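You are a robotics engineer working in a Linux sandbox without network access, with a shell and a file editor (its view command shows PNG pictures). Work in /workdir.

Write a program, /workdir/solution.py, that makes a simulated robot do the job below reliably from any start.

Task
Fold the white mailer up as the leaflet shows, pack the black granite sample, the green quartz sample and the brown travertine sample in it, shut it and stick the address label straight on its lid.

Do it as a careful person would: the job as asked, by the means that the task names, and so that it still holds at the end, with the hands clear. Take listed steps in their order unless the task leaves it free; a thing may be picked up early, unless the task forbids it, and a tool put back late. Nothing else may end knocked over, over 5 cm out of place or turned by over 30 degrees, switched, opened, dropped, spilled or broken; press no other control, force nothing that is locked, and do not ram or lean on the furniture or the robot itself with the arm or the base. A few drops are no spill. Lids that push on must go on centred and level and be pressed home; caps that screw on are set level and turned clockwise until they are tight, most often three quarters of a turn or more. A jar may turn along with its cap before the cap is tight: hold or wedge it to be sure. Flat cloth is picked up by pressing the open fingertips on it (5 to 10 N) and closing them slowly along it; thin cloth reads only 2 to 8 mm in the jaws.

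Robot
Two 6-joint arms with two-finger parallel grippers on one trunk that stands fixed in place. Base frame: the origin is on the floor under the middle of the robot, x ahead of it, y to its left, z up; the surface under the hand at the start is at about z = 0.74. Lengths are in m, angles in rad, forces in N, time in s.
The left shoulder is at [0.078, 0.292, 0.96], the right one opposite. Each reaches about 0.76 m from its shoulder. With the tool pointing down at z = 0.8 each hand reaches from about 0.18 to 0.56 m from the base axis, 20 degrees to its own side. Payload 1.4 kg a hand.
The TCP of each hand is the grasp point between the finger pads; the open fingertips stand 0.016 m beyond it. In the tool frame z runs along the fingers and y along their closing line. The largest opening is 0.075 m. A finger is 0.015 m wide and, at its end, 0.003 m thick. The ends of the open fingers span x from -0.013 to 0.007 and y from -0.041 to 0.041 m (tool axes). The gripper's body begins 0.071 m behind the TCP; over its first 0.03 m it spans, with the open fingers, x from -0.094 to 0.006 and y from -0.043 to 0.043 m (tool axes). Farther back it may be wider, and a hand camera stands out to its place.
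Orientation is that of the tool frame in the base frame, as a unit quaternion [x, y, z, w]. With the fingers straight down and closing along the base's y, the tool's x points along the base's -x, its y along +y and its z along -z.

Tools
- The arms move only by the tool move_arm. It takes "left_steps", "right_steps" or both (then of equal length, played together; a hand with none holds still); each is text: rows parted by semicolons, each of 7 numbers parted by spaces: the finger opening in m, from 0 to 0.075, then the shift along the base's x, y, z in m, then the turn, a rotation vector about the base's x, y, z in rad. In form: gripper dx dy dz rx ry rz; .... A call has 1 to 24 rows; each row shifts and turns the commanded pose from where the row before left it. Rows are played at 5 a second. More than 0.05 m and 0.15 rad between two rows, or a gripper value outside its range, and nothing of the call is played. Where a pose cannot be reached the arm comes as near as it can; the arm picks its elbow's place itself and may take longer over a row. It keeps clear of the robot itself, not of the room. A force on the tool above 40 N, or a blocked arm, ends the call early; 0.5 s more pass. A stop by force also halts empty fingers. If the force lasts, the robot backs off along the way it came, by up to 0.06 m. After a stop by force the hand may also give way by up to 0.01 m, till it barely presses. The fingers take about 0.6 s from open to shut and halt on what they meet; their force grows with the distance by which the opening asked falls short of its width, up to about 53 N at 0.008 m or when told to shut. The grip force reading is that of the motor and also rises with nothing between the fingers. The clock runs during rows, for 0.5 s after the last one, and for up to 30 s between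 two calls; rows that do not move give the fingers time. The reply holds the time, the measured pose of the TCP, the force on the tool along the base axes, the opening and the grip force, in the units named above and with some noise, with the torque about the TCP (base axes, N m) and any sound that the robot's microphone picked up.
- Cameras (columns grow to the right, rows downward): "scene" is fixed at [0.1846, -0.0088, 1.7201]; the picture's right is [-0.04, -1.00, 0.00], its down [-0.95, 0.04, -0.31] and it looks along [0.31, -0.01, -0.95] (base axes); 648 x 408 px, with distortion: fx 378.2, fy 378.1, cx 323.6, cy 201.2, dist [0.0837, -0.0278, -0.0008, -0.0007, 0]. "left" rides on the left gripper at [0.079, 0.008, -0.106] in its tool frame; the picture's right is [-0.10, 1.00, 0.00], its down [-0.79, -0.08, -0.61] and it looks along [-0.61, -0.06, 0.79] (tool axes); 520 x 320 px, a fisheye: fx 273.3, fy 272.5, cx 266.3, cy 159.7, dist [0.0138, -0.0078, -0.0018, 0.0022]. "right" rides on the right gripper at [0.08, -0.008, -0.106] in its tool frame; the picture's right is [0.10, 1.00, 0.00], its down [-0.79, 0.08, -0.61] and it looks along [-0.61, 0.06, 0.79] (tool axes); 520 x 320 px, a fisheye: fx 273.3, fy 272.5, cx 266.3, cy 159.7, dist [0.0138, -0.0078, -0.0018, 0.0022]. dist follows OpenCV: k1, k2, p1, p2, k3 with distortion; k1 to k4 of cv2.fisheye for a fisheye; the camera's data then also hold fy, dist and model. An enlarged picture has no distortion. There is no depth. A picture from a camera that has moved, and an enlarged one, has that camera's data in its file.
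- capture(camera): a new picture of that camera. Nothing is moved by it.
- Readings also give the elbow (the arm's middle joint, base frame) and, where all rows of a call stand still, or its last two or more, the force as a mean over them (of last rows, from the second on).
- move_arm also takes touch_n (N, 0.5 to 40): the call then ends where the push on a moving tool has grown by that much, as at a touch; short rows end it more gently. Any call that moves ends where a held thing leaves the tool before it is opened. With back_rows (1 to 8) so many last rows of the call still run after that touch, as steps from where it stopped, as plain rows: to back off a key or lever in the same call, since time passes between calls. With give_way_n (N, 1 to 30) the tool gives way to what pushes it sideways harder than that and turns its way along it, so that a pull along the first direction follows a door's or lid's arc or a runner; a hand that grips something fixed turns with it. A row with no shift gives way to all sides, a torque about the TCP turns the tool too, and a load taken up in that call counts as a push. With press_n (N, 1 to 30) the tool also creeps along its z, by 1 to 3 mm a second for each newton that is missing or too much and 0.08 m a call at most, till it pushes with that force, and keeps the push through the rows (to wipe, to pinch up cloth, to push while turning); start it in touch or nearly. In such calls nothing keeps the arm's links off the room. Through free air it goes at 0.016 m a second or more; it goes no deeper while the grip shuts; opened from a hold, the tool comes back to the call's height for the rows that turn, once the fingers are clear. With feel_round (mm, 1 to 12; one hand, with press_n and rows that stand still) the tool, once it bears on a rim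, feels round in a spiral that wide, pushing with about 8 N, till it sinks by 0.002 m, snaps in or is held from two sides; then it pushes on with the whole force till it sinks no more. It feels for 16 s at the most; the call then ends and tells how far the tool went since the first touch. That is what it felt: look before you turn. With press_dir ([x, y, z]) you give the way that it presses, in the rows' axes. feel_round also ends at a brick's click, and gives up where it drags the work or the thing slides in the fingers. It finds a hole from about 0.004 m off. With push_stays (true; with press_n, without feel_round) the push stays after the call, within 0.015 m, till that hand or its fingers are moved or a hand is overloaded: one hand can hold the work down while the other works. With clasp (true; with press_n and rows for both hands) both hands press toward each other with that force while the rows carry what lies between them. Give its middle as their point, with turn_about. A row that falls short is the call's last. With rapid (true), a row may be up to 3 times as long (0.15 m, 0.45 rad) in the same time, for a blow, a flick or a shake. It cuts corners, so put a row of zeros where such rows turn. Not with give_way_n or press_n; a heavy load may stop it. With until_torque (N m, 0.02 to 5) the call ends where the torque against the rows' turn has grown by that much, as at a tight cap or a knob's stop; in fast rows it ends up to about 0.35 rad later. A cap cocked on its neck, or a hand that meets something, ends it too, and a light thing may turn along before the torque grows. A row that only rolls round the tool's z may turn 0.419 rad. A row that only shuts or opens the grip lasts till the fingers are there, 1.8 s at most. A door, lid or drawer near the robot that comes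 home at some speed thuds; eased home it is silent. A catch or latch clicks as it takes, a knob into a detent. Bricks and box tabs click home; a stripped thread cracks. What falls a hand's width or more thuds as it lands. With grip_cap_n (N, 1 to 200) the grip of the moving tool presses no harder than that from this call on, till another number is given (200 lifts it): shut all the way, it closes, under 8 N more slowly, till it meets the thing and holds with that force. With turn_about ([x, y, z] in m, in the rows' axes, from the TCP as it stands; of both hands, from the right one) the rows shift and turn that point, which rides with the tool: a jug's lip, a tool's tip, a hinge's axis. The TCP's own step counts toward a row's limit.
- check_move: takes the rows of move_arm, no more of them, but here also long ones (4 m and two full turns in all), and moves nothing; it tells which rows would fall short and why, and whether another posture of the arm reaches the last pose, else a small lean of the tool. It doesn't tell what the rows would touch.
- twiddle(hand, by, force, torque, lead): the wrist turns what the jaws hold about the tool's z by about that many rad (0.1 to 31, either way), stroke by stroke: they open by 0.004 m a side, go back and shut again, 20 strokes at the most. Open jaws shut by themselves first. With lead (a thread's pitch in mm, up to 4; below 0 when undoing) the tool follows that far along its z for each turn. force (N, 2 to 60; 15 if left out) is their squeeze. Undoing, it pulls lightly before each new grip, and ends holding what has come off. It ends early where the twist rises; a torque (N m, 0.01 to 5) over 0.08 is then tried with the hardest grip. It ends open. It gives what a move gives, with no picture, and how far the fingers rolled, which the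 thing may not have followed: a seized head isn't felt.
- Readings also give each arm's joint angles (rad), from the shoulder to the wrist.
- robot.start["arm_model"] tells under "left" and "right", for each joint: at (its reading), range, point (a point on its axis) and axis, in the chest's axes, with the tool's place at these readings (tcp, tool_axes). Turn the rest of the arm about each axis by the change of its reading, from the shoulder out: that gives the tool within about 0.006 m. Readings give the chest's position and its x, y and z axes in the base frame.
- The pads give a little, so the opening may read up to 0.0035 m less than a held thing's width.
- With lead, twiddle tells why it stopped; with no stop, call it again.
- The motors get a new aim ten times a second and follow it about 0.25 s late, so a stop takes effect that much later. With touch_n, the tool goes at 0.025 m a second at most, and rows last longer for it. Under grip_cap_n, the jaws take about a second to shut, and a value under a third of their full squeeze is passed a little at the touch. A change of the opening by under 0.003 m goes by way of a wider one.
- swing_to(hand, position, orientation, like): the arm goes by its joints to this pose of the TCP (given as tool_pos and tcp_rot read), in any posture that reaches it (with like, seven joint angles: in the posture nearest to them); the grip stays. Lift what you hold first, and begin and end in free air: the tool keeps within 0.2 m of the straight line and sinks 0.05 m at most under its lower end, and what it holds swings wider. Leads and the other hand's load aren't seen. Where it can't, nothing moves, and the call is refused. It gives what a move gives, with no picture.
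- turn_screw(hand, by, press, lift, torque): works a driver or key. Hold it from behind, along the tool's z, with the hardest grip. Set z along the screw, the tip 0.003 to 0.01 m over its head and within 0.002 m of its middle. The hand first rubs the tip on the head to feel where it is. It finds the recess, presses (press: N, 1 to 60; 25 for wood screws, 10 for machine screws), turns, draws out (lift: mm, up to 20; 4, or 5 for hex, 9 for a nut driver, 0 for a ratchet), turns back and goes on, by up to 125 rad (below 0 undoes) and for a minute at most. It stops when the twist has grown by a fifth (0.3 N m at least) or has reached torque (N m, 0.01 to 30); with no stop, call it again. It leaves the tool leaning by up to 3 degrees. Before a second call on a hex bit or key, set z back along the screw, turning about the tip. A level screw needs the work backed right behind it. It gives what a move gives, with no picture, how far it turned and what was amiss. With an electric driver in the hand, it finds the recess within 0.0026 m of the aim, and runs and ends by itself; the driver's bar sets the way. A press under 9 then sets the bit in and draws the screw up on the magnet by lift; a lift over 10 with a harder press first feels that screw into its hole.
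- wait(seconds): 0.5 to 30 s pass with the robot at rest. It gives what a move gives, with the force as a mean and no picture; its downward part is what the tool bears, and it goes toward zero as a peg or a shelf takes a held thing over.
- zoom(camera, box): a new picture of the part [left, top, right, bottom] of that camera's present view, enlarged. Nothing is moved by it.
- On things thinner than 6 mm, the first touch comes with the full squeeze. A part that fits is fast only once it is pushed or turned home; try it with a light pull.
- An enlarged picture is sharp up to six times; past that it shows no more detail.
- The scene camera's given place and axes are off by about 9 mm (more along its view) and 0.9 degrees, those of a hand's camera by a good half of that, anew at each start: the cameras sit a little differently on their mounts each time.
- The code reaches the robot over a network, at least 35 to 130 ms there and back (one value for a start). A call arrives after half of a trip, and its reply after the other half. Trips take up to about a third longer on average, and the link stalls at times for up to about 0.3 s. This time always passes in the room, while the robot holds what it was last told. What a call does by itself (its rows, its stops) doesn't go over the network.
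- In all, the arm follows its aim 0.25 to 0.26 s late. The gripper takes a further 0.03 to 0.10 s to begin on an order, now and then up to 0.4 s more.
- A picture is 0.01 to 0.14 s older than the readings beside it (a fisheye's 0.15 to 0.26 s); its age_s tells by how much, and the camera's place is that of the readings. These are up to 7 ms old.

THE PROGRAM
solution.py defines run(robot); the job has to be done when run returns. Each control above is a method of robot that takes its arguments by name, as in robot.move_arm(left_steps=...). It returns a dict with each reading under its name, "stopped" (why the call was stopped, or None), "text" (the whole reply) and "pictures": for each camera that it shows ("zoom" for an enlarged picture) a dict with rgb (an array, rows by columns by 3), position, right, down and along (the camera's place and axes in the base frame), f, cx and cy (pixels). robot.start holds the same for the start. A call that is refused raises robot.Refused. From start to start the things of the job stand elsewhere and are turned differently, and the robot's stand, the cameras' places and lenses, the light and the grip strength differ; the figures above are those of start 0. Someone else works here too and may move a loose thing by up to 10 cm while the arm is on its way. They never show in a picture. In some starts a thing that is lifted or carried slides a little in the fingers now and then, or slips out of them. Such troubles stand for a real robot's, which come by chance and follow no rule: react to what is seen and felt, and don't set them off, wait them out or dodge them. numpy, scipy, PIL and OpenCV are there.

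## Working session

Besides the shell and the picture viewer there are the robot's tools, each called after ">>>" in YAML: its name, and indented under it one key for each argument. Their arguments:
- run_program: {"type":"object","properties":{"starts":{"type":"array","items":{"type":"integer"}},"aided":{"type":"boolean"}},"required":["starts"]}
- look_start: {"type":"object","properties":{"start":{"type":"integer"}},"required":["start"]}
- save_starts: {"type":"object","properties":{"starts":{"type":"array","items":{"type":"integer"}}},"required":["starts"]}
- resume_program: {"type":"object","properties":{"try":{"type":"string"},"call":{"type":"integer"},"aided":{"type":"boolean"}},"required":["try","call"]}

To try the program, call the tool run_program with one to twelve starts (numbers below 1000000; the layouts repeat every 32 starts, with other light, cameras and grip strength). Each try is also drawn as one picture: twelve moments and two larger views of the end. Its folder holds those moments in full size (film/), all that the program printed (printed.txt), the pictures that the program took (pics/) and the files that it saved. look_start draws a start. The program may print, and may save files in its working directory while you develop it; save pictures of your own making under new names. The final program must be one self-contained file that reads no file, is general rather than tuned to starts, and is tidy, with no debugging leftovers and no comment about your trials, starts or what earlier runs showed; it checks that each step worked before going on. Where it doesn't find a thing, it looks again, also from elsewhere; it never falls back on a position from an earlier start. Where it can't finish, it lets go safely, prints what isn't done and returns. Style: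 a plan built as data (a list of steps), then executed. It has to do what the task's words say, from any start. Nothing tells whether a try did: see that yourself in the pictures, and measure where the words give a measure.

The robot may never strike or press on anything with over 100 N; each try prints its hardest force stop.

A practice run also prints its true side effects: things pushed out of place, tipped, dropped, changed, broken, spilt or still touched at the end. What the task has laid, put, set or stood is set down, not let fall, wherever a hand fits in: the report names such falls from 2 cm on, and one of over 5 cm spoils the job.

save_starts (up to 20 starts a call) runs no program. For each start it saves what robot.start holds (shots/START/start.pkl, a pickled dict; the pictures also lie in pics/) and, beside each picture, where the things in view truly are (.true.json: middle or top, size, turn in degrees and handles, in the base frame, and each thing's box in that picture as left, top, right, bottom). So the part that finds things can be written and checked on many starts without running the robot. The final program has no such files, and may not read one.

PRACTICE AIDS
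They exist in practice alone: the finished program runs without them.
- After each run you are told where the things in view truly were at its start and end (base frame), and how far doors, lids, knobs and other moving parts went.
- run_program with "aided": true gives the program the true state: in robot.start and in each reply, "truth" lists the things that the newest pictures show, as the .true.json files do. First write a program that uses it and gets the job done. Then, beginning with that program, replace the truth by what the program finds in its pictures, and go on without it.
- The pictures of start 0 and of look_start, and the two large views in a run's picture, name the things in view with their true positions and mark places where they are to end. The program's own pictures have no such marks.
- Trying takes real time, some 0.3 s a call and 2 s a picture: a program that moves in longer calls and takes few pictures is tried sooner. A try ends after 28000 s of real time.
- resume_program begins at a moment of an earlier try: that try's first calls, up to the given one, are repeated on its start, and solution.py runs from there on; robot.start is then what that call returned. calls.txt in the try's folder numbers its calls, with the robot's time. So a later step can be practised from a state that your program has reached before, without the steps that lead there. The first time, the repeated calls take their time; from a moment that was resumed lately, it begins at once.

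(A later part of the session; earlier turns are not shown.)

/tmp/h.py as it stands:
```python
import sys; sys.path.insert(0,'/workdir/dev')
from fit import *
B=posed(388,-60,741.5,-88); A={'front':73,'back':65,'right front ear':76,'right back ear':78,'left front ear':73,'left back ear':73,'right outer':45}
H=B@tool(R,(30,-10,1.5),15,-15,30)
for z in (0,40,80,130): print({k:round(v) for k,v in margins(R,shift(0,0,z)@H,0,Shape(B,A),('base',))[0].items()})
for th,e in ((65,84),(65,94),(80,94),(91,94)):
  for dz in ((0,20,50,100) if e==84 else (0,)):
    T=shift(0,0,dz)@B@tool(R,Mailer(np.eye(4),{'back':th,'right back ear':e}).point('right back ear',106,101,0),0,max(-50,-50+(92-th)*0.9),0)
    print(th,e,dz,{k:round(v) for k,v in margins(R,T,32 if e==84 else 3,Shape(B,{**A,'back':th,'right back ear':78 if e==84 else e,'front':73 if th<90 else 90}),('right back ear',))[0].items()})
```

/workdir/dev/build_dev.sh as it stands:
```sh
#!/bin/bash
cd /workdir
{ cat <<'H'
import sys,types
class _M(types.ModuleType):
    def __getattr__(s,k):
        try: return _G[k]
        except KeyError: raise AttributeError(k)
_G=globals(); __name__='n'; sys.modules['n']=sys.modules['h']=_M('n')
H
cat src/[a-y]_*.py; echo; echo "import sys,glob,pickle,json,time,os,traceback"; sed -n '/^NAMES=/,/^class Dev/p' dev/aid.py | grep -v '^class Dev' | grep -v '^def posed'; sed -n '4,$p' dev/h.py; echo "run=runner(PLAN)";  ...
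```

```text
truly, parts that move: white mailer right front ear turns from 90 (shut) to 0 (open) degrees: -0 at the start, -3.5 to 135.5 on the way, 89.4 at the end; white mailer right outer wall turns from 90 (shut) to 0 (open) degrees: -0 at the start, -6.7 to 91.8 on the way, 89.6 at the end; white mailer front wall turns from 90 (shut) to 0 (open) degrees: -0 at the start, -0.1 to 132.3 on the way, 85.5 at the end; white mailer right wall top turns from 90 (shut) to 0 (open) degrees: 0 at the start, -11.3 to 89.2 on the way, 87.4 at the end; white mailer left inner wall turns from 90 (shut) to 0 (open) degrees: 0 at the start, 0 to 112.7 on the way, 97.3 at the end; white mailer left front ear turns from 90 (shut) to 0 (open) degrees: -0 at the start, -0 to 162.2 on the way, 89.5 at the end; white mailer left wall top turns from 90 (shut) to 0 (open) degrees: 0 at the start, -0.3 to 98.2 on the way, 82.1 at the end; white mailer right inner wall turns from 90 (shut) to 0 (open) degrees: 0 at the start, -12.1 to 111.5 on the way, 92 at the end

start 164: the program ran to its end; ended at 1170 s after 747 calls; force stops 0; side effects: none; picture: runs/104_start164/film.png
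truly, at the start (base frame, m): white mailer middle [0.436, 0.118, 0.741], turned -158.0 degrees; black granite sample middle [0.342, 0.32, 0.748], turned 144.0 degrees; green quartz sample middle [0.502, 0.363, 0.748], turned 91.0 degrees; brown travertine sample middle [0.637, 0.344, 0.748], turned -83.0 degrees; address label middle [0.455, -0.218, 0.8], turned -103.0 degrees; white mailer right inner wall middle [0.249, 0.042, 0.741], turned to 0.0 degrees (shut 90.0, open 0.0); white mailer right wall top middle [0.286, 0.057, 0.741], turned to 0.0 degrees (shut 90.0, open 0.0); white mailer right front ear middle [0.305, 0.162, 0.741], turned to -0.0 degrees (shut 90.0, open 0.0); white mailer right back ear middle [0.373, -0.005, 0.741], turned to 0.0 degrees (shut 90.0, open 0.0); white mailer right outer wall middle [0.324, 0.072, 0.741], turned to -0.0 degrees (shut 90.0, open 0.0); white mailer front wall middle [0.401, 0.203, 0.741], turned to 0.0 degrees (shut 90.0, open 0.0); white mailer right lid wing middle [0.412, -0.087, 0.741], turned to 0.0 degrees (shut 90.0, open 0.0); white mailer left front ear middle [0.498, 0.241, 0.741], turned to -0.0 degrees (shut 90.0, open 0.0); white mailer back wall middle [0.47, 0.033, 0.741], turned to -0.0 degrees (shut 90.0, open 0.0); white mailer lid middle [0.504, -0.05, 0.741], turned to -0.0 degrees (shut 90.0, open 0.0); white mailer left outer wall middle [0.547, 0.164, 0.741], turned to -0.0 degrees (shut 90.0, open 0.0)
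truly, at the end (base frame, m): white mailer middle [0.438, 0.063, 0.741], turned -87.0 degrees; address label middle [0.435, 0.045, 0.815], turned -88.0 degrees; label feeder middle [0.49, -0.226, 0.77], turned -103.0 degrees; white mailer left wall top middle [0.434, 0.143, 0.817], turned to 88.4 degrees (shut 90.0, open 0.0); white mailer left front ear middle [0.401, 0.142, 0.779], turned to 89.4 degrees (shut 90.0, open 0.0); white mailer left outer wall middle [0.434, 0.147, 0.779], turned to 89.6 degrees (shut 90.0, open 0.0); white mailer left inner wall middle [0.434, 0.139, 0.78], turned to 91.1 degrees (shut 90.0, open 0.0); white mailer left lid wing middle [0.444, 0.136, 0.786], turned to 89.2 degrees (shut 90.0, open 0.0); white mailer left back ear middle [0.467, 0.145, 0.779], turned to 89.4 degrees (shut 90.0, open 0.0); white mailer front wall middle [0.381, 0.06, 0.779], turned to 85.6 degrees (shut 90.0, open 0.0); white mailer tuck flap middle [0.39, 0.061, 0.778], turned to 81.9 degrees (shut 90.0, open 0.0); white mailer lid middle [0.445, 0.064, 0.814], turned to 97.2 degrees (shut 90.0, open 0.0)
truly, parts that move: white mailer right inner wall turns from 90 (shut) to 0 (open) degrees: 0 at the start, -11.9 to 106.8 on the way, 97.6 at the end; white mailer right wall top turns from 90 (shut) to 0 (open) degrees: 0 at the start, -11.5 to 98 on the way, 81.8 at the end; white mailer right front ear turns from 90 (shut) to 0 (open) degrees: -0 at the start, -0 to 136 on the way, 89.5 at the end; white mailer right back ear turns from 90 (shut) to 0 (open) degrees: 0 at the start, -1.5 to 137.6 on the way, 89.5 at the end; white mailer right outer wall turns from 90 (shut) to 0 (open) degrees: -0 at the start, -6.9 to 90.8 on the way, 89.6 at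 the end; white mailer front wall turns from 90 (shut) to 0 (open) degrees: 0 at the start, -0.1 to 132.4 on the way, 85.6 at the end; white mailer right lid wing turns from 90 (shut) to 0 (open) degrees: 0 at the start, -1.8 to 96.8 on the way, 89.2 at the end; white mailer left front ear turns from 90 (shut) to 0 (open) degrees: -0 at the start, -0 to 157.5 on the way, 89.4 at the end

start 165: the program ran to its end; ended at 680 s after 419 calls; force stops 1, the hardest at 45 N; side effects: none; picture: runs/104_start165/film.png
truly, at the start (base frame, m): white mailer middle [0.399, -0.021, 0.741], turned -115.0 degrees; black granite sample middle [0.329, 0.249, 0.748], turned -106.0 degrees; white mailer inside top [0.402, -0.022, 0.743], turned -115.0 degrees; green quartz sample middle [0.413, 0.254, 0.748], turned -96.0 degrees; brown travertine sample middle [0.574, 0.157, 0.748], turned 84.0 degrees; address label middle [0.53, -0.264, 0.8], turned -116.0 degrees; white mailer right front ear middle [0.273, -0.076, 0.741], turned to -0.0 degrees (shut 90.0, open 0.0); white mailer right outer wall middle [0.347, -0.13, 0.741], turned to -0.0 degrees (shut 90.0, open 0.0); white mailer right wall top middle [0.33, -0.167, 0.741], turned to 0.0 degrees (shut 90.0, open 0.0); white mailer front wall middle [0.316, 0.018, 0.741], turned to -0.0 degrees (shut 90.0, open 0.0); white mailer right inner wall middle [0.313, -0.204, 0.741], turned to 0.0 degrees (shut 90.0, open 0.0); white mailer right back ear middle [0.436, -0.153, 0.741], turned to 0.0 degrees (shut 90.0, open 0.0); white mailer back wall middle [0.482, -0.06, 0.741], turned to -0.0 degrees (shut 90.0, open 0.0); white mailer left front ear middle [0.362, 0.112, 0.741], turned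 to -0.0 degrees (shut 90.0, open 0.0); white mailer left outer wall middle [0.45, 0.089, 0.741], turned to -0.0 degrees (shut 90.0, open 0.0); white mailer right lid wing middle [0.52, -0.188, 0.741], turned to 0.0 degrees (shut 90.0, open 0.0)
truly, at the end (base frame, m): white mailer middle [0.571, 0.153, 0.741], turned -83.0 degrees; black granite sample middle [0.701, 0.283, 0.748], turned -173.0 degrees; white mailer inside top [0.575, 0.153, 0.743], turned -83.0 degrees; green quartz sample middle [0.648, 0.285, 0.748], turned -83.0 degrees; brown travertine sample middle [0.676, 0.215, 0.748], turned 91.0 degrees; address label middle [0.53, -0.264, 0.8], turned -116.0 degrees; white mailer left inner wall middle [0.546, 0.353, 0.742], turned to 0.3 degrees (shut 90.0, open 0.0); white mailer left front ear middle [0.512, 0.23, 0.784], turned to 81.2 degrees (shut 90.0, open 0.0); white mailer left wall top middle [0.551, 0.313, 0.742], turned to 0.3 degrees (shut 90.0, open 0.0); label feeder middle [0.562, -0.28, 0.77], turned -116.0 degrees; white mailer left outer wall middle [0.556, 0.273, 0.742], turned to 0.0 degrees (shut 90.0, open 0.0); white mailer front wall middle [0.501, 0.144, 0.774], turned to 62.4 degrees (shut 90.0, open 0.0); white mailer left back ear middle [0.607, 0.24, 0.784], turned to 84.0 degrees (shut 90.0, open 0.0); white mailer left lid wing middle [0.662, 0.264, 0.858], turned to -0.3 degrees (shut 90.0, open 0.0)
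truly, parts that move: white mailer right front ear turns from 90 (shut) to 0 (open) degrees: -0 at the start, -0.5 to 156.3 on the way, 89 at the end; white mailer right outer wall turns from 90 (shut) to 0 (open) degrees: -0 at the start, -6.8 to 90.4 on the way, 46.5 at the end; white mailer right wall top turns from 90 (shut) to 0 (open) degrees: 0 at the start, -11.3 to 75.6 on the way, 39.5 at the end; white mailer front wall turns from 90 (shut) to 0 (open) degrees: -0 at the start, -0 to 131.8 on the way, 62.4 at the end; white mailer right inner wall turns from 90 (shut) to 0 (open) degrees: 0 at the start, -12.2 to 111.3 on the way, 63.8 at the end; white mailer right back ear turns from 90 (shut) to 0 (open) degrees: 0 at the start, -1.1 to 137.5 on the way, 80.5 at the end; white mailer back wall turns from 90 (shut) to 0 (open) degrees: -0 at the start, -0.7 to 127.4 on the way, 67.3 at the end; white mailer left front ear turns from 90 (shut) to 0 (open) degrees: -0 at the start, -0 to 138.7 on the way, 81.2 at the end

start 166: the program ran to its end; ended at 1177 s after 711 calls; force stops 0; side effects: none; picture: runs/104_start166/film.png
truly, at the start (base frame, m): white mailer middle [0.32, 0.008, 0.741], turned -87.0 degrees; black granite sample middle [0.232, 0.29, 0.748], turned 50.0 degrees; white mailer inside top [0.324, 0.008, 0.743], turned -87.0 degrees; green quartz sample middle [0.506, 0.253, 0.748], turned -10.0 degrees; brown travertine sample middle [0.363, 0.306, 0.748], turned 4.0 degrees; address label middle [0.436, -0.209, 0.8], turned -68.0 degrees; white mailer right front ear middle [0.236, -0.101, 0.741], turned to -0.0 degrees (shut 90.0, open 0.0); white mailer front wall middle [0.229, 0.003, 0.741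], turned to -0.0 degrees (shut 90.0, open 0.0); white mailer right outer wall middle [0.327, -0.113, 0.741], turned to -0.0 degrees (shut 90.0, open 0.0); white mailer right wall top middle [0.329, -0.154, 0.741], turned to 0.0 degrees (shut 90.0, open 0.0); white mailer left inner wall middle [0.309, 0.209, 0.741], turned to 0.0 degrees (shut 90.0, open 0.0); white mailer left wall top middle [0.312, 0.169, 0.741], turned to 0.0 degrees (shut 90.0, open 0.0); white mailer right inner wall middle [0.331, -0.194, 0.741], turned to 0.0 degrees (shut 90.0, open 0.0); white mailer right back ear middle [0.416, -0.091, 0.741], turned to 0.0 degrees (shut 90.0, open 0.0); white mailer back wall middle [0.412, 0.013, 0.741], turned to -0.0 degrees (shut 90.0, open 0.0); white mailer left front ear middle [0.225, 0.107, 0.741], turned to -0.0 degrees (shut 90.0, open 0.0)
truly, at the end (base frame, m): white mailer middle [0.432, 0.069, 0.741], turned -83.0 degrees; address label middle [0.431, 0.048, 0.815], turned -79.0 degrees; label feeder middle [0.469, -0.196, 0.77], turned -68.0 degrees; white mailer left wall top middle [0.421, 0.149, 0.817], turned to 87.9 degrees (shut 90.0, open 0.0); white mailer left front ear middle [0.389, 0.144, 0.779], turned to 89.4 degrees (shut 90.0, open 0.0); white mailer left outer wall middle [0.421, 0.152, 0.779], turned to 89.6 degrees (shut 90.0, open 0.0); white mailer left inner wall middle [0.422, 0.145, 0.78], turned to 91.6 degrees (shut 90.0, open 0.0); white mailer left lid wing middle [0.433, 0.142, 0.786], turned to 89.2 degrees (shut 90.0, open 0.0); white mailer left back ear middle [0.454, 0.153, 0.78], turned to 89.4 degrees (shut 90.0, open 0.0); white mailer front wall middle [0.375, 0.062, 0.778], turned to 85.1 degrees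 (shut 90.0, open 0.0); white mailer lid middle [0.44, 0.07, 0.814], turned to 97.9 degrees (shut 90.0, open 0.0); white mailer tuck flap middle [0.385, 0.063, 0.778], turned to 81.1 degrees (shut 90.0, open 0.0)
truly, parts that move: white mailer right front ear turns from 90 (shut) to 0 (open) degrees: -0 at the start, -0 to 140.3 on the way, 89.4 at the end; white mailer front wall turns from 90 (shut) to 0 (open) degrees: -0 at the start, -0.1 to 133.9 on the way, 85.1 at the end; white mailer right outer wall turns from 90 (shut) to 0 (open) degrees: -0 at the start, -6.7 to 90.9 on the way, 89.6 at the end; white mailer right wall top turns from 90 (shut) to 0 (open) degrees: 0 at the start, -11.3 to 98.1 on the way, 86.4 at the end; white mailer left inner wall turns from 90 (shut) to 0 (open) degrees: 0 at the start, -0.5 to 111.5 on the way, 91.6 at the end; white mailer left wall top turns from 90 (shut) to 0 (open) degrees: 0 at the start, -0.4 to 96.8 on the way, 87.9 at the end; white mailer right inner wall turns from 90 (shut) to 0 (open) degrees: 0 at the start, -11.7 to 100.1 on the way, 93 at the end; white mailer right back ear turns from 90 (shut) to 0 (open) degrees: 0 at the start, -1.5 to 140.8 on the way, 89.4 at the end
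```

```bash
cd /workdir
grep TROUBLE runs/104_start*/log.txt | sed 's/runs.104_start//; s/.log.txt//; s/ run:[0-9]*//; s/ move:[0-9]*//g' | cut -c1-210; grep -h "table (" runs/104_start16[025]/log.txt | cut -c1-260
```

```text
160:[295 494s] TROUBLE the walls do not stay upright lock_side:2236 roll_side:2217 brace_walls:2204
160:[395 622s] TROUBLE the walls do not stay upright lock_side:2236 roll_side:2217 brace_walls:2204
160:[495 750s] TROUBLE the walls do not stay upright lock_side:2236 roll_side:2217 brace_walls:2204
160:[595 880s] TROUBLE the walls do not stay upright lock_side:2236 roll_side:2217 brace_walls:2204
162:[251 446s] TROUBLE the right hand does not get under the card raise_side:2146 get_under:1974
162:[301 529s] TROUBLE the right hand does not get under the card raise_side:2146 get_under:1974
162:[352 612s] TROUBLE the right hand does not get under the card raise_side:2146 get_under:1974
162:[403 695s] TROUBLE the right hand does not get under the card raise_side:2146 get_under:1974
165:[363 595s] TROUBLE the right side has not clicked home lock_side:2260
165:[381 624s] TROUBLE stopped in row 8 (right hand): the force on the tool passed its limit at 45 N (the readings are from after the lock_side:2237 go:475
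165:[396 646s] TROUBLE the right hand has missed the side lock_side:2247 grip:529
165:[413 672s] TROUBLE the right hand has missed the side lock_side:2247 grip:529
166:[64 121s] TROUBLE the left hand has missed the green quartz sample clear_stones:1831 park_stone:1786 pick_stone:1737 grip:529
166:[222 428s] TROUBLE the left hand cannot take a pose fold_ear:2093 approach:1388 travel:1370 travel:488
166:[237 454s] TROUBLE the left hand cannot take a pose fold_ear:2093 approach:1388 travel:1370 travel:488
53:[349 612s] TROUBLE stopped in row 8 (left hand): the force on the tool passed its limit at 41 N (the readings are from after the  lock_side:2253 press:522 go:475
60:[669 1008s] TROUBLE stopped in row 5 (right hand): the force on the tool passed its limit at 43 N (the readings are from after the take_label:2440 follow:461
60:[701 1042s] TROUBLE the label has stayed on its feeder lay_label:2458
61:[367 618s] TROUBLE a finger comes down on the black granite sample pack_stone:1868 pick_stone:1735
[56 77s] table (319 -408) (1027 315) leaflet 812 carrier right stuck [] slide 0 start(414 -25 -103) twist(20 0 0) topple(340 -30 -16) sides(390 -75 -95)
[56 76s] table (166 -300) (877 426) leaflet 644 carrier left stuck [] slide 2 start(340 30 -96) twist(-20 -40 0) topple(310 -30 0) sides(375 -150 -95)
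[55 72s] table (217 -399) (928 321) leaflet 714 carrier right stuck [] slide 2 start(390 -30 -96) twist(20 0 0) topple(325 -30 -20) sides(390 135 -90) br>l30(635 200) gr>l15(551 260) bl>l30(659 272)
```

```bash
cd /workdir; awk -F'[][ ]' '$2>=186 && $2<=232' runs/104_start160/log.txt | grep -v "ck " | sed 's/    */ /g' | cut -c1-150 | head -70
```

```text
[186 345s] R (356 -298 756) d (-0 -0 -0 0 0 0) F (1 0 1) g60.4
[187 346s] R (357 -298 757) d (0 -0 -0 0 0 0) F (-2 -0 0) g60.4
[188 348s] R (357 -297 744) d (0 0 0 0 -0 0) F (-0 1 2) g60.4
[189 350s] R (357 -277 769) d (-3 -15 -1 -4 0 1) F (0 -4 -1) g60.8
[190 355s] R (379 -274 768) d (3 -15 2 -4 -1 -1) F (2 -6 0) g60.8
[191 360s] R (374 -265 790) d (-6 -8 -7 -3 1 1) F (-2 -3 1) g60.8
[192 364s] R (378 -114 863) d (0 -4 -0 -1 0 -0) F (-2 -4 -0) g60.4
[194 371s] R (366 -229 839) d (-1 0 -0 -0 0 -1) F (-2 1 1) g60.4
[195 372s] R (347 -271 879) d (-1 -2 -0 -0 0 -0) F (0 0 -2) g60.4
[197 372s] look r 0.80  (397 -77 -95) front=71 back=65 flap=2 LO=2 LT=2 LBE=82 LFE=80 RO=48 RT=3 RI=3 RBE=84 RFE=82
[198 374s] == 51 lock_side right cpu33 wall671
[199 376s] L (394 -58 828) d (-1 1 -13 0 -0 0) F (0 -0 -3) g0.0
[200 378s] L (404 10 834) d (2 0 1 0 0 0) F (2 -3 -2) g36.1
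[202 378s] look l 0.80  (397 -77 -95) front=70 back=66 flap=2 LBE=79 LFE=80 RO=49 RT=4 RBE=83 RFE=82
[203 379s] L (402 8 833) d (-0 -1 0 0 -0 0) F (2 -2 -0) g36.1
[204 380s] L (402 8 775) d (-0 -1 3 0 -0 0) F (0 0 1) g36.1
[205 381s] L (403 10 770) d (1 1 -1 -0 0 0) F (-1 -0 0) g36.1
[206 382s] L (405 10 762) d (0 0 0 -0 -0 0) F (0 1 0) g36.1
[207 385s] L (418 5 763) d (9 -1 1 -0 -2 0) F (-1 3 12) g36.5
[208 388s] R (437 -164 855) d (-1 -0 -0 0 -0 0) F (-0 0 1) g32.7
[210 388s] look r 0.80  (396 -76 -96) front=81 back=65 flap=2 LBE=81 LFE=87 RO=46 RT=3 RBE=82 RFE=82
[211 390s] R (438 -163 855) d (1 -0 -0 0 0 0) F (-2 -1 0) g32.7
[212 391s] R (439 -161 797) d (0 1 2 -0 0 -0) F (-0 -0 1) g32.7
[213 393s] R (439 -159 796) d (0 -1 1 -0 0 -0) F (-2 -2 2) g2.3
[214 395s] L (424 3 763) d (1 -2 -0 -1 -0 0) F (-1 4 12) g36.5
[215 399s] R (418 -157 791) d (1 -1 2 -0 -0 -0) F (-0 -2 -1) g2.3
[216 399s] look  0.90  (397 -78 -95) front=81 back=87 flap=2 LO=2 LBE=81 LFE=87 RO=45 RT=3 RBE=90 RFE=87
[217 401s] L (430 2 762) d (1 -0 -1 -0 -0 0) F (-1 3 11) g36.5
[218 401s] look  0.91  (397 -79 -95) front=81 back=87 flap=2 LO=3 LBE=81 LFE=87 RO=45 RT=3 RBE=90 RFE=87
[219 403s] L (430 3 761) d (-4 2 -1 1 1 -0) F (-3 5 16) g36.5
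[220 403s] look  0.93  (397 -79 -95) front=81 back=87 flap=3 LO=3 LBE=81 LFE=87 RO=45 RT=4 RBE=90 RFE=87
[221 406s] L (431 3 760) d (-4 1 -1 0 1 -0) F (-5 4 12) g36.5
[222 406s] look  0.94  (397 -79 -95) front=81 back=87 flap=3 LO=4 LI=-2 LBE=81 LFE=87 RO=45 RT=4 RBE=90 RFE=87
[223 408s] L (432 3 759) d (-3 -0 -1 -0 1 -0) F (-5 3 8) g36.1
[224 408s] look  0.95  (397 -79 -95) front=81 back=87 flap=2 LO=4 LI=-2 LBE=81 LFE=87 RO=45 RT=5 RBE=90 RFE=87
[225 410s] L (434 -0 760) d (2 -3 0 -1 -0 -0) F (-1 1 9) g2.3
[226 411s] R (419 -157 791) d (1 -1 2 -0 -0 -0) F (-1 -1 0) g22.0
[227 412s] R (380 -152 884) d (-1 1 1 0 0 -0) F (-2 -1 -0) g22.0
[229 412s] look r 0.84  (398 -77 -95) front=80 back=88 flap=2 LO=3 LI=-3 LBE=90 LFE=82 RO=44 RT=6 RBE=83 RFE=87
[230 416s] L (436 -1 762) d (4 -4 3 -1 -1 -0) F (-0 0 0) g33.8
[231 417s] L (396 8 852) d (-4 2 -9 0 1 -0) F (0 -0 -2) g34.2
[232 418s] L (405 8 835) d (-0 -1 2 -0 -0 0) F (-1 1 -0) g36.1
```

```bash
cd /workdir; awk -F'[][ ]' '$2>=233 && $2<=400' runs/104_start160/log.txt | grep "look" | sed 's/ flap=[-0-9]*//; s/ L[OTI]=[-0-9]*//g; s/ R[OTI]=[-0-9]*//g' | awk '{k=$0; sub(/.*\) /,"",k); if (k!=p) print; p=k}' | cut -c1-110 | head -24; grep -B0 "look" runs/104_start160/log.txt | awk -F'[][ ]' '$2>=95 && $2<=185' | cut -c1-130 | tail -14; ls runs/104_start160/pics | awk -F_ '$1>=205 && $1<=230' | grep png | tr '\n' ' '
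```

```text
[234 418s] look l 0.84  (398 -77 -96) front=78 back=72 LBE=87 LFE=82 RBE=83 RFE=83
[242 428s] look r 0.82  (397 -77 -96) front=81 back=71 LBE=86 LFE=86 RBE=83 RFE=83
[248 437s] look  0.91  (397 -78 -96) front=81 back=86 LBE=86 LFE=86 RBE=90 RFE=87
[252 442s] look  0.93  (397 -79 -96) front=81 back=87 LBE=86 LFE=86 RBE=90 RFE=87
[254 444s] look  0.95  (397 -79 -96) front=81 back=86 LBE=86 LFE=86 RBE=90 RFE=87
[256 447s] look  0.93  (397 -79 -96) front=81 back=87 LBE=86 LFE=86 RBE=90 RFE=87
[261 451s] look r 0.83  (398 -77 -96) front=81 back=87 LBE=90 LFE=88 RBE=83 RFE=87
[266 457s] look l 0.82  (399 -76 -97) front=78 back=72 LBE=87 LFE=87 RBE=83 RFE=83
[274 466s] look r 0.83  (398 -77 -97) front=81 back=71 LBE=85 LFE=88 RBE=83 RFE=83
[280 476s] look  0.92  (398 -78 -97) front=81 back=87 LBE=85 LFE=88 RBE=90 RFE=87
[284 480s] look  0.93  (398 -79 -97) front=81 back=86 LBE=85 LFE=88 RBE=90 RFE=87
[288 485s] look  0.93  (398 -79 -97) front=81 back=87 LBE=85 LFE=88 RBE=90 RFE=87
[293 490s] look r 0.82  (399 -78 -97) front=81 back=87 LBE=90 LFE=95 RBE=83 RFE=87
[299 502s] look  0.86  (400 -78 -97) front=78 back=71 LBE=81 LFE=89 RBE=88 RFE=91
[302 507s] look l 0.83  (399 -78 -97) front=78 back=72 LBE=80 LFE=89 RBE=85 RFE=88
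[310 519s] look r 0.80  (399 -78 -97) front=81 back=71 LBE=80 LFE=88 RBE=83 RFE=88
[316 528s] look  0.92  (399 -80 -97) front=81 back=87 LBE=80 LFE=88 RBE=90 RFE=87
[329 542s] look r 0.83  (401 -79 -97) front=80 back=87 LBE=91 LFE=86 RBE=83 RFE=87
[334 548s] look l 0.84  (401 -79 -98) front=78 back=72 LBE=87 LFE=80 RBE=83 RFE=83
[342 557s] look r 0.82  (401 -79 -98) front=81 back=71 LBE=86 LFE=87 RBE=82 RFE=83
[348 567s] look  0.90  (401 -80 -97) front=81 back=87 LBE=86 LFE=87 RBE=90 RFE=87
[350 569s] look  0.93  (401 -80 -97) front=81 back=87 LBE=85 LFE=87 RBE=90 RFE=87
[361 580s] look r 0.83  (401 -78 -97) front=82 back=88 LBE=90 LFE=86 RBE=83 RFE=87
[366 585s] look l 0.84  (402 -78 -97) front=78 back=72 LBE=87 LFE=87 RBE=83 RFE=82
[106 212s] look  0.98  (395 -75 -96) front=77 back=60 flap=2 LO=2 LW=2 RO=7 RT=9 RI=9 RBE=-2
[110 216s] look r 0.97  (396 -76 -95) front=77 back=61 flap=2 LW=2 RBE=-2 RFE=-2
[114 225s] look r 0.94  (396 -75 -95) front=77 back=62 flap=3 LW=3 RBE=-3 RFE=-2
[122 236s] look l 0.92  (396 -75 -95) front=77 back=62 flap=3 LW=2 RO=2 RBE=-2 RFE=-2
[131 254s] look l 0.91  (397 -75 -95) front=72 back=61 flap=3 LFE=80 RFE=-3 RW=2
[135 260s] look l 0.93  (397 -74 -95) front=72 back=61 flap=2 LFE=81 RBE=-2 RFE=-3
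[144 278s] look l 0.93  (397 -74 -95) front=72 back=65 flap=2 LT=2 LBE=81 LFE=81 RFE=-4
[150 288s] look l 0.88  (397 -74 -95) front=72 back=65 flap=3 LT=2 LBE=82 LFE=82 RT=2 RW=2
[158 297s] look r 0.94  (397 -74 -95) front=72 back=66 flap=3 LT=2 LBE=82 LFE=81 RT=2 RI=2
[167 315s] look r 0.96  (397 -75 -95) front=71 back=62 flap=3 LT=2 LBE=82 LFE=81 RFE=81
[171 320s] look r 0.98  (397 -75 -95) front=71 back=62 flap=2 LT=2 LBE=82 LFE=81 RFE=81
[180 338s] look r 0.94  (397 -76 -95) front=71 back=65 flap=2 LT=2 LBE=82 LFE=81 RBE=84 RFE=81
[184 343s] look r 0.87  (396 -76 -95) front=71 back=65 flap=3 LO=2 LT=2 LBE=82 LFE=81 RT=2 RI=2 RBE=83 RFE=81
213_right.png 214_zoom.png 217_right.png 218_zoom.png 
```

```bash
cd /workdir; wc -l src/*.py; grep TROUBLE runs/104_start*/log.txt | cut -c1-220
```

```text
   215 src/a_geom.py
   312 src/b_arms.py
   444 src/c_eyes.py
   156 src/d_things.py
   193 src/e_ways.py
   170 src/f_job.py
   158 src/g_places.py
   218 src/h_stones.py
   394 src/i_fold.py
   218 src/j_lid.py
    39 src/y_plan.py
  2517 total
runs/104_start160/log.txt:[295 494s] TROUBLE the walls do not stay upright lock_side:2236 roll_side:2217 brace_walls:2204
runs/104_start160/log.txt:[395 622s] TROUBLE the walls do not stay upright lock_side:2236 roll_side:2217 brace_walls:2204
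runs/104_start160/log.txt:[495 750s] TROUBLE the walls do not stay upright lock_side:2236 roll_side:2217 brace_walls:2204
runs/104_start160/log.txt:[595 880s] TROUBLE the walls do not stay upright lock_side:2236 roll_side:2217 brace_walls:2204
runs/104_start162/log.txt:[251 446s] TROUBLE the right hand does not get under the card raise_side:2146 get_under:1974
runs/104_start162/log.txt:[301 529s] TROUBLE the right hand does not get under the card raise_side:2146 get_under:1974
runs/104_start162/log.txt:[352 612s] TROUBLE the right hand does not get under the card raise_side:2146 get_under:1974
runs/104_start162/log.txt:[403 695s] TROUBLE the right hand does not get under the card raise_side:2146 get_under:1974
runs/104_start165/log.txt:[363 595s] TROUBLE the right side has not clicked home lock_side:2260
runs/104_start165/log.txt:[381 624s] TROUBLE stopped in row 8 (right hand): the force on the tool passed its limit at 45 N (the readings are from after the lock_side:2237 go:475 move:2624 move:450
runs/104_start165/log.txt:[396 646s] TROUBLE the right hand has missed the side lock_side:2247 grip:529
runs/104_start165/log.txt:[413 672s] TROUBLE the right hand has missed the side lock_side:2247 grip:529
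runs/104_start166/log.txt:[64 121s] TROUBLE the left hand has missed the green quartz sample clear_stones:1831 park_stone:1786 pick_stone:1737 grip:529
runs/104_start166/log.txt:[222 428s] TROUBLE the left hand cannot take a pose fold_ear:2093 approach:1388 travel:1370 travel:488
runs/104_start166/log.txt:[237 454s] TROUBLE the left hand cannot take a pose fold_ear:2093 approach:1388 travel:1370 travel:488
runs/104_start53/log.txt:[349 612s] TROUBLE stopped in row 8 (left hand): the force on the tool passed its limit at 41 N (the readings are from after the  lock_side:2253 press:522 go:475 move:2624 move:450
runs/104_start60/log.txt:[669 1008s] TROUBLE stopped in row 5 (right hand): the force on the tool passed its limit at 43 N (the readings are from after the take_label:2440 follow:461 move:2624 move:450
runs/104_start60/log.txt:[701 1042s] TROUBLE the label has stayed on its feeder lay_label:2458
runs/104_start61/log.txt:[367 618s] TROUBLE a finger comes down on the black granite sample pack_stone:1868 pick_stone:1735
```

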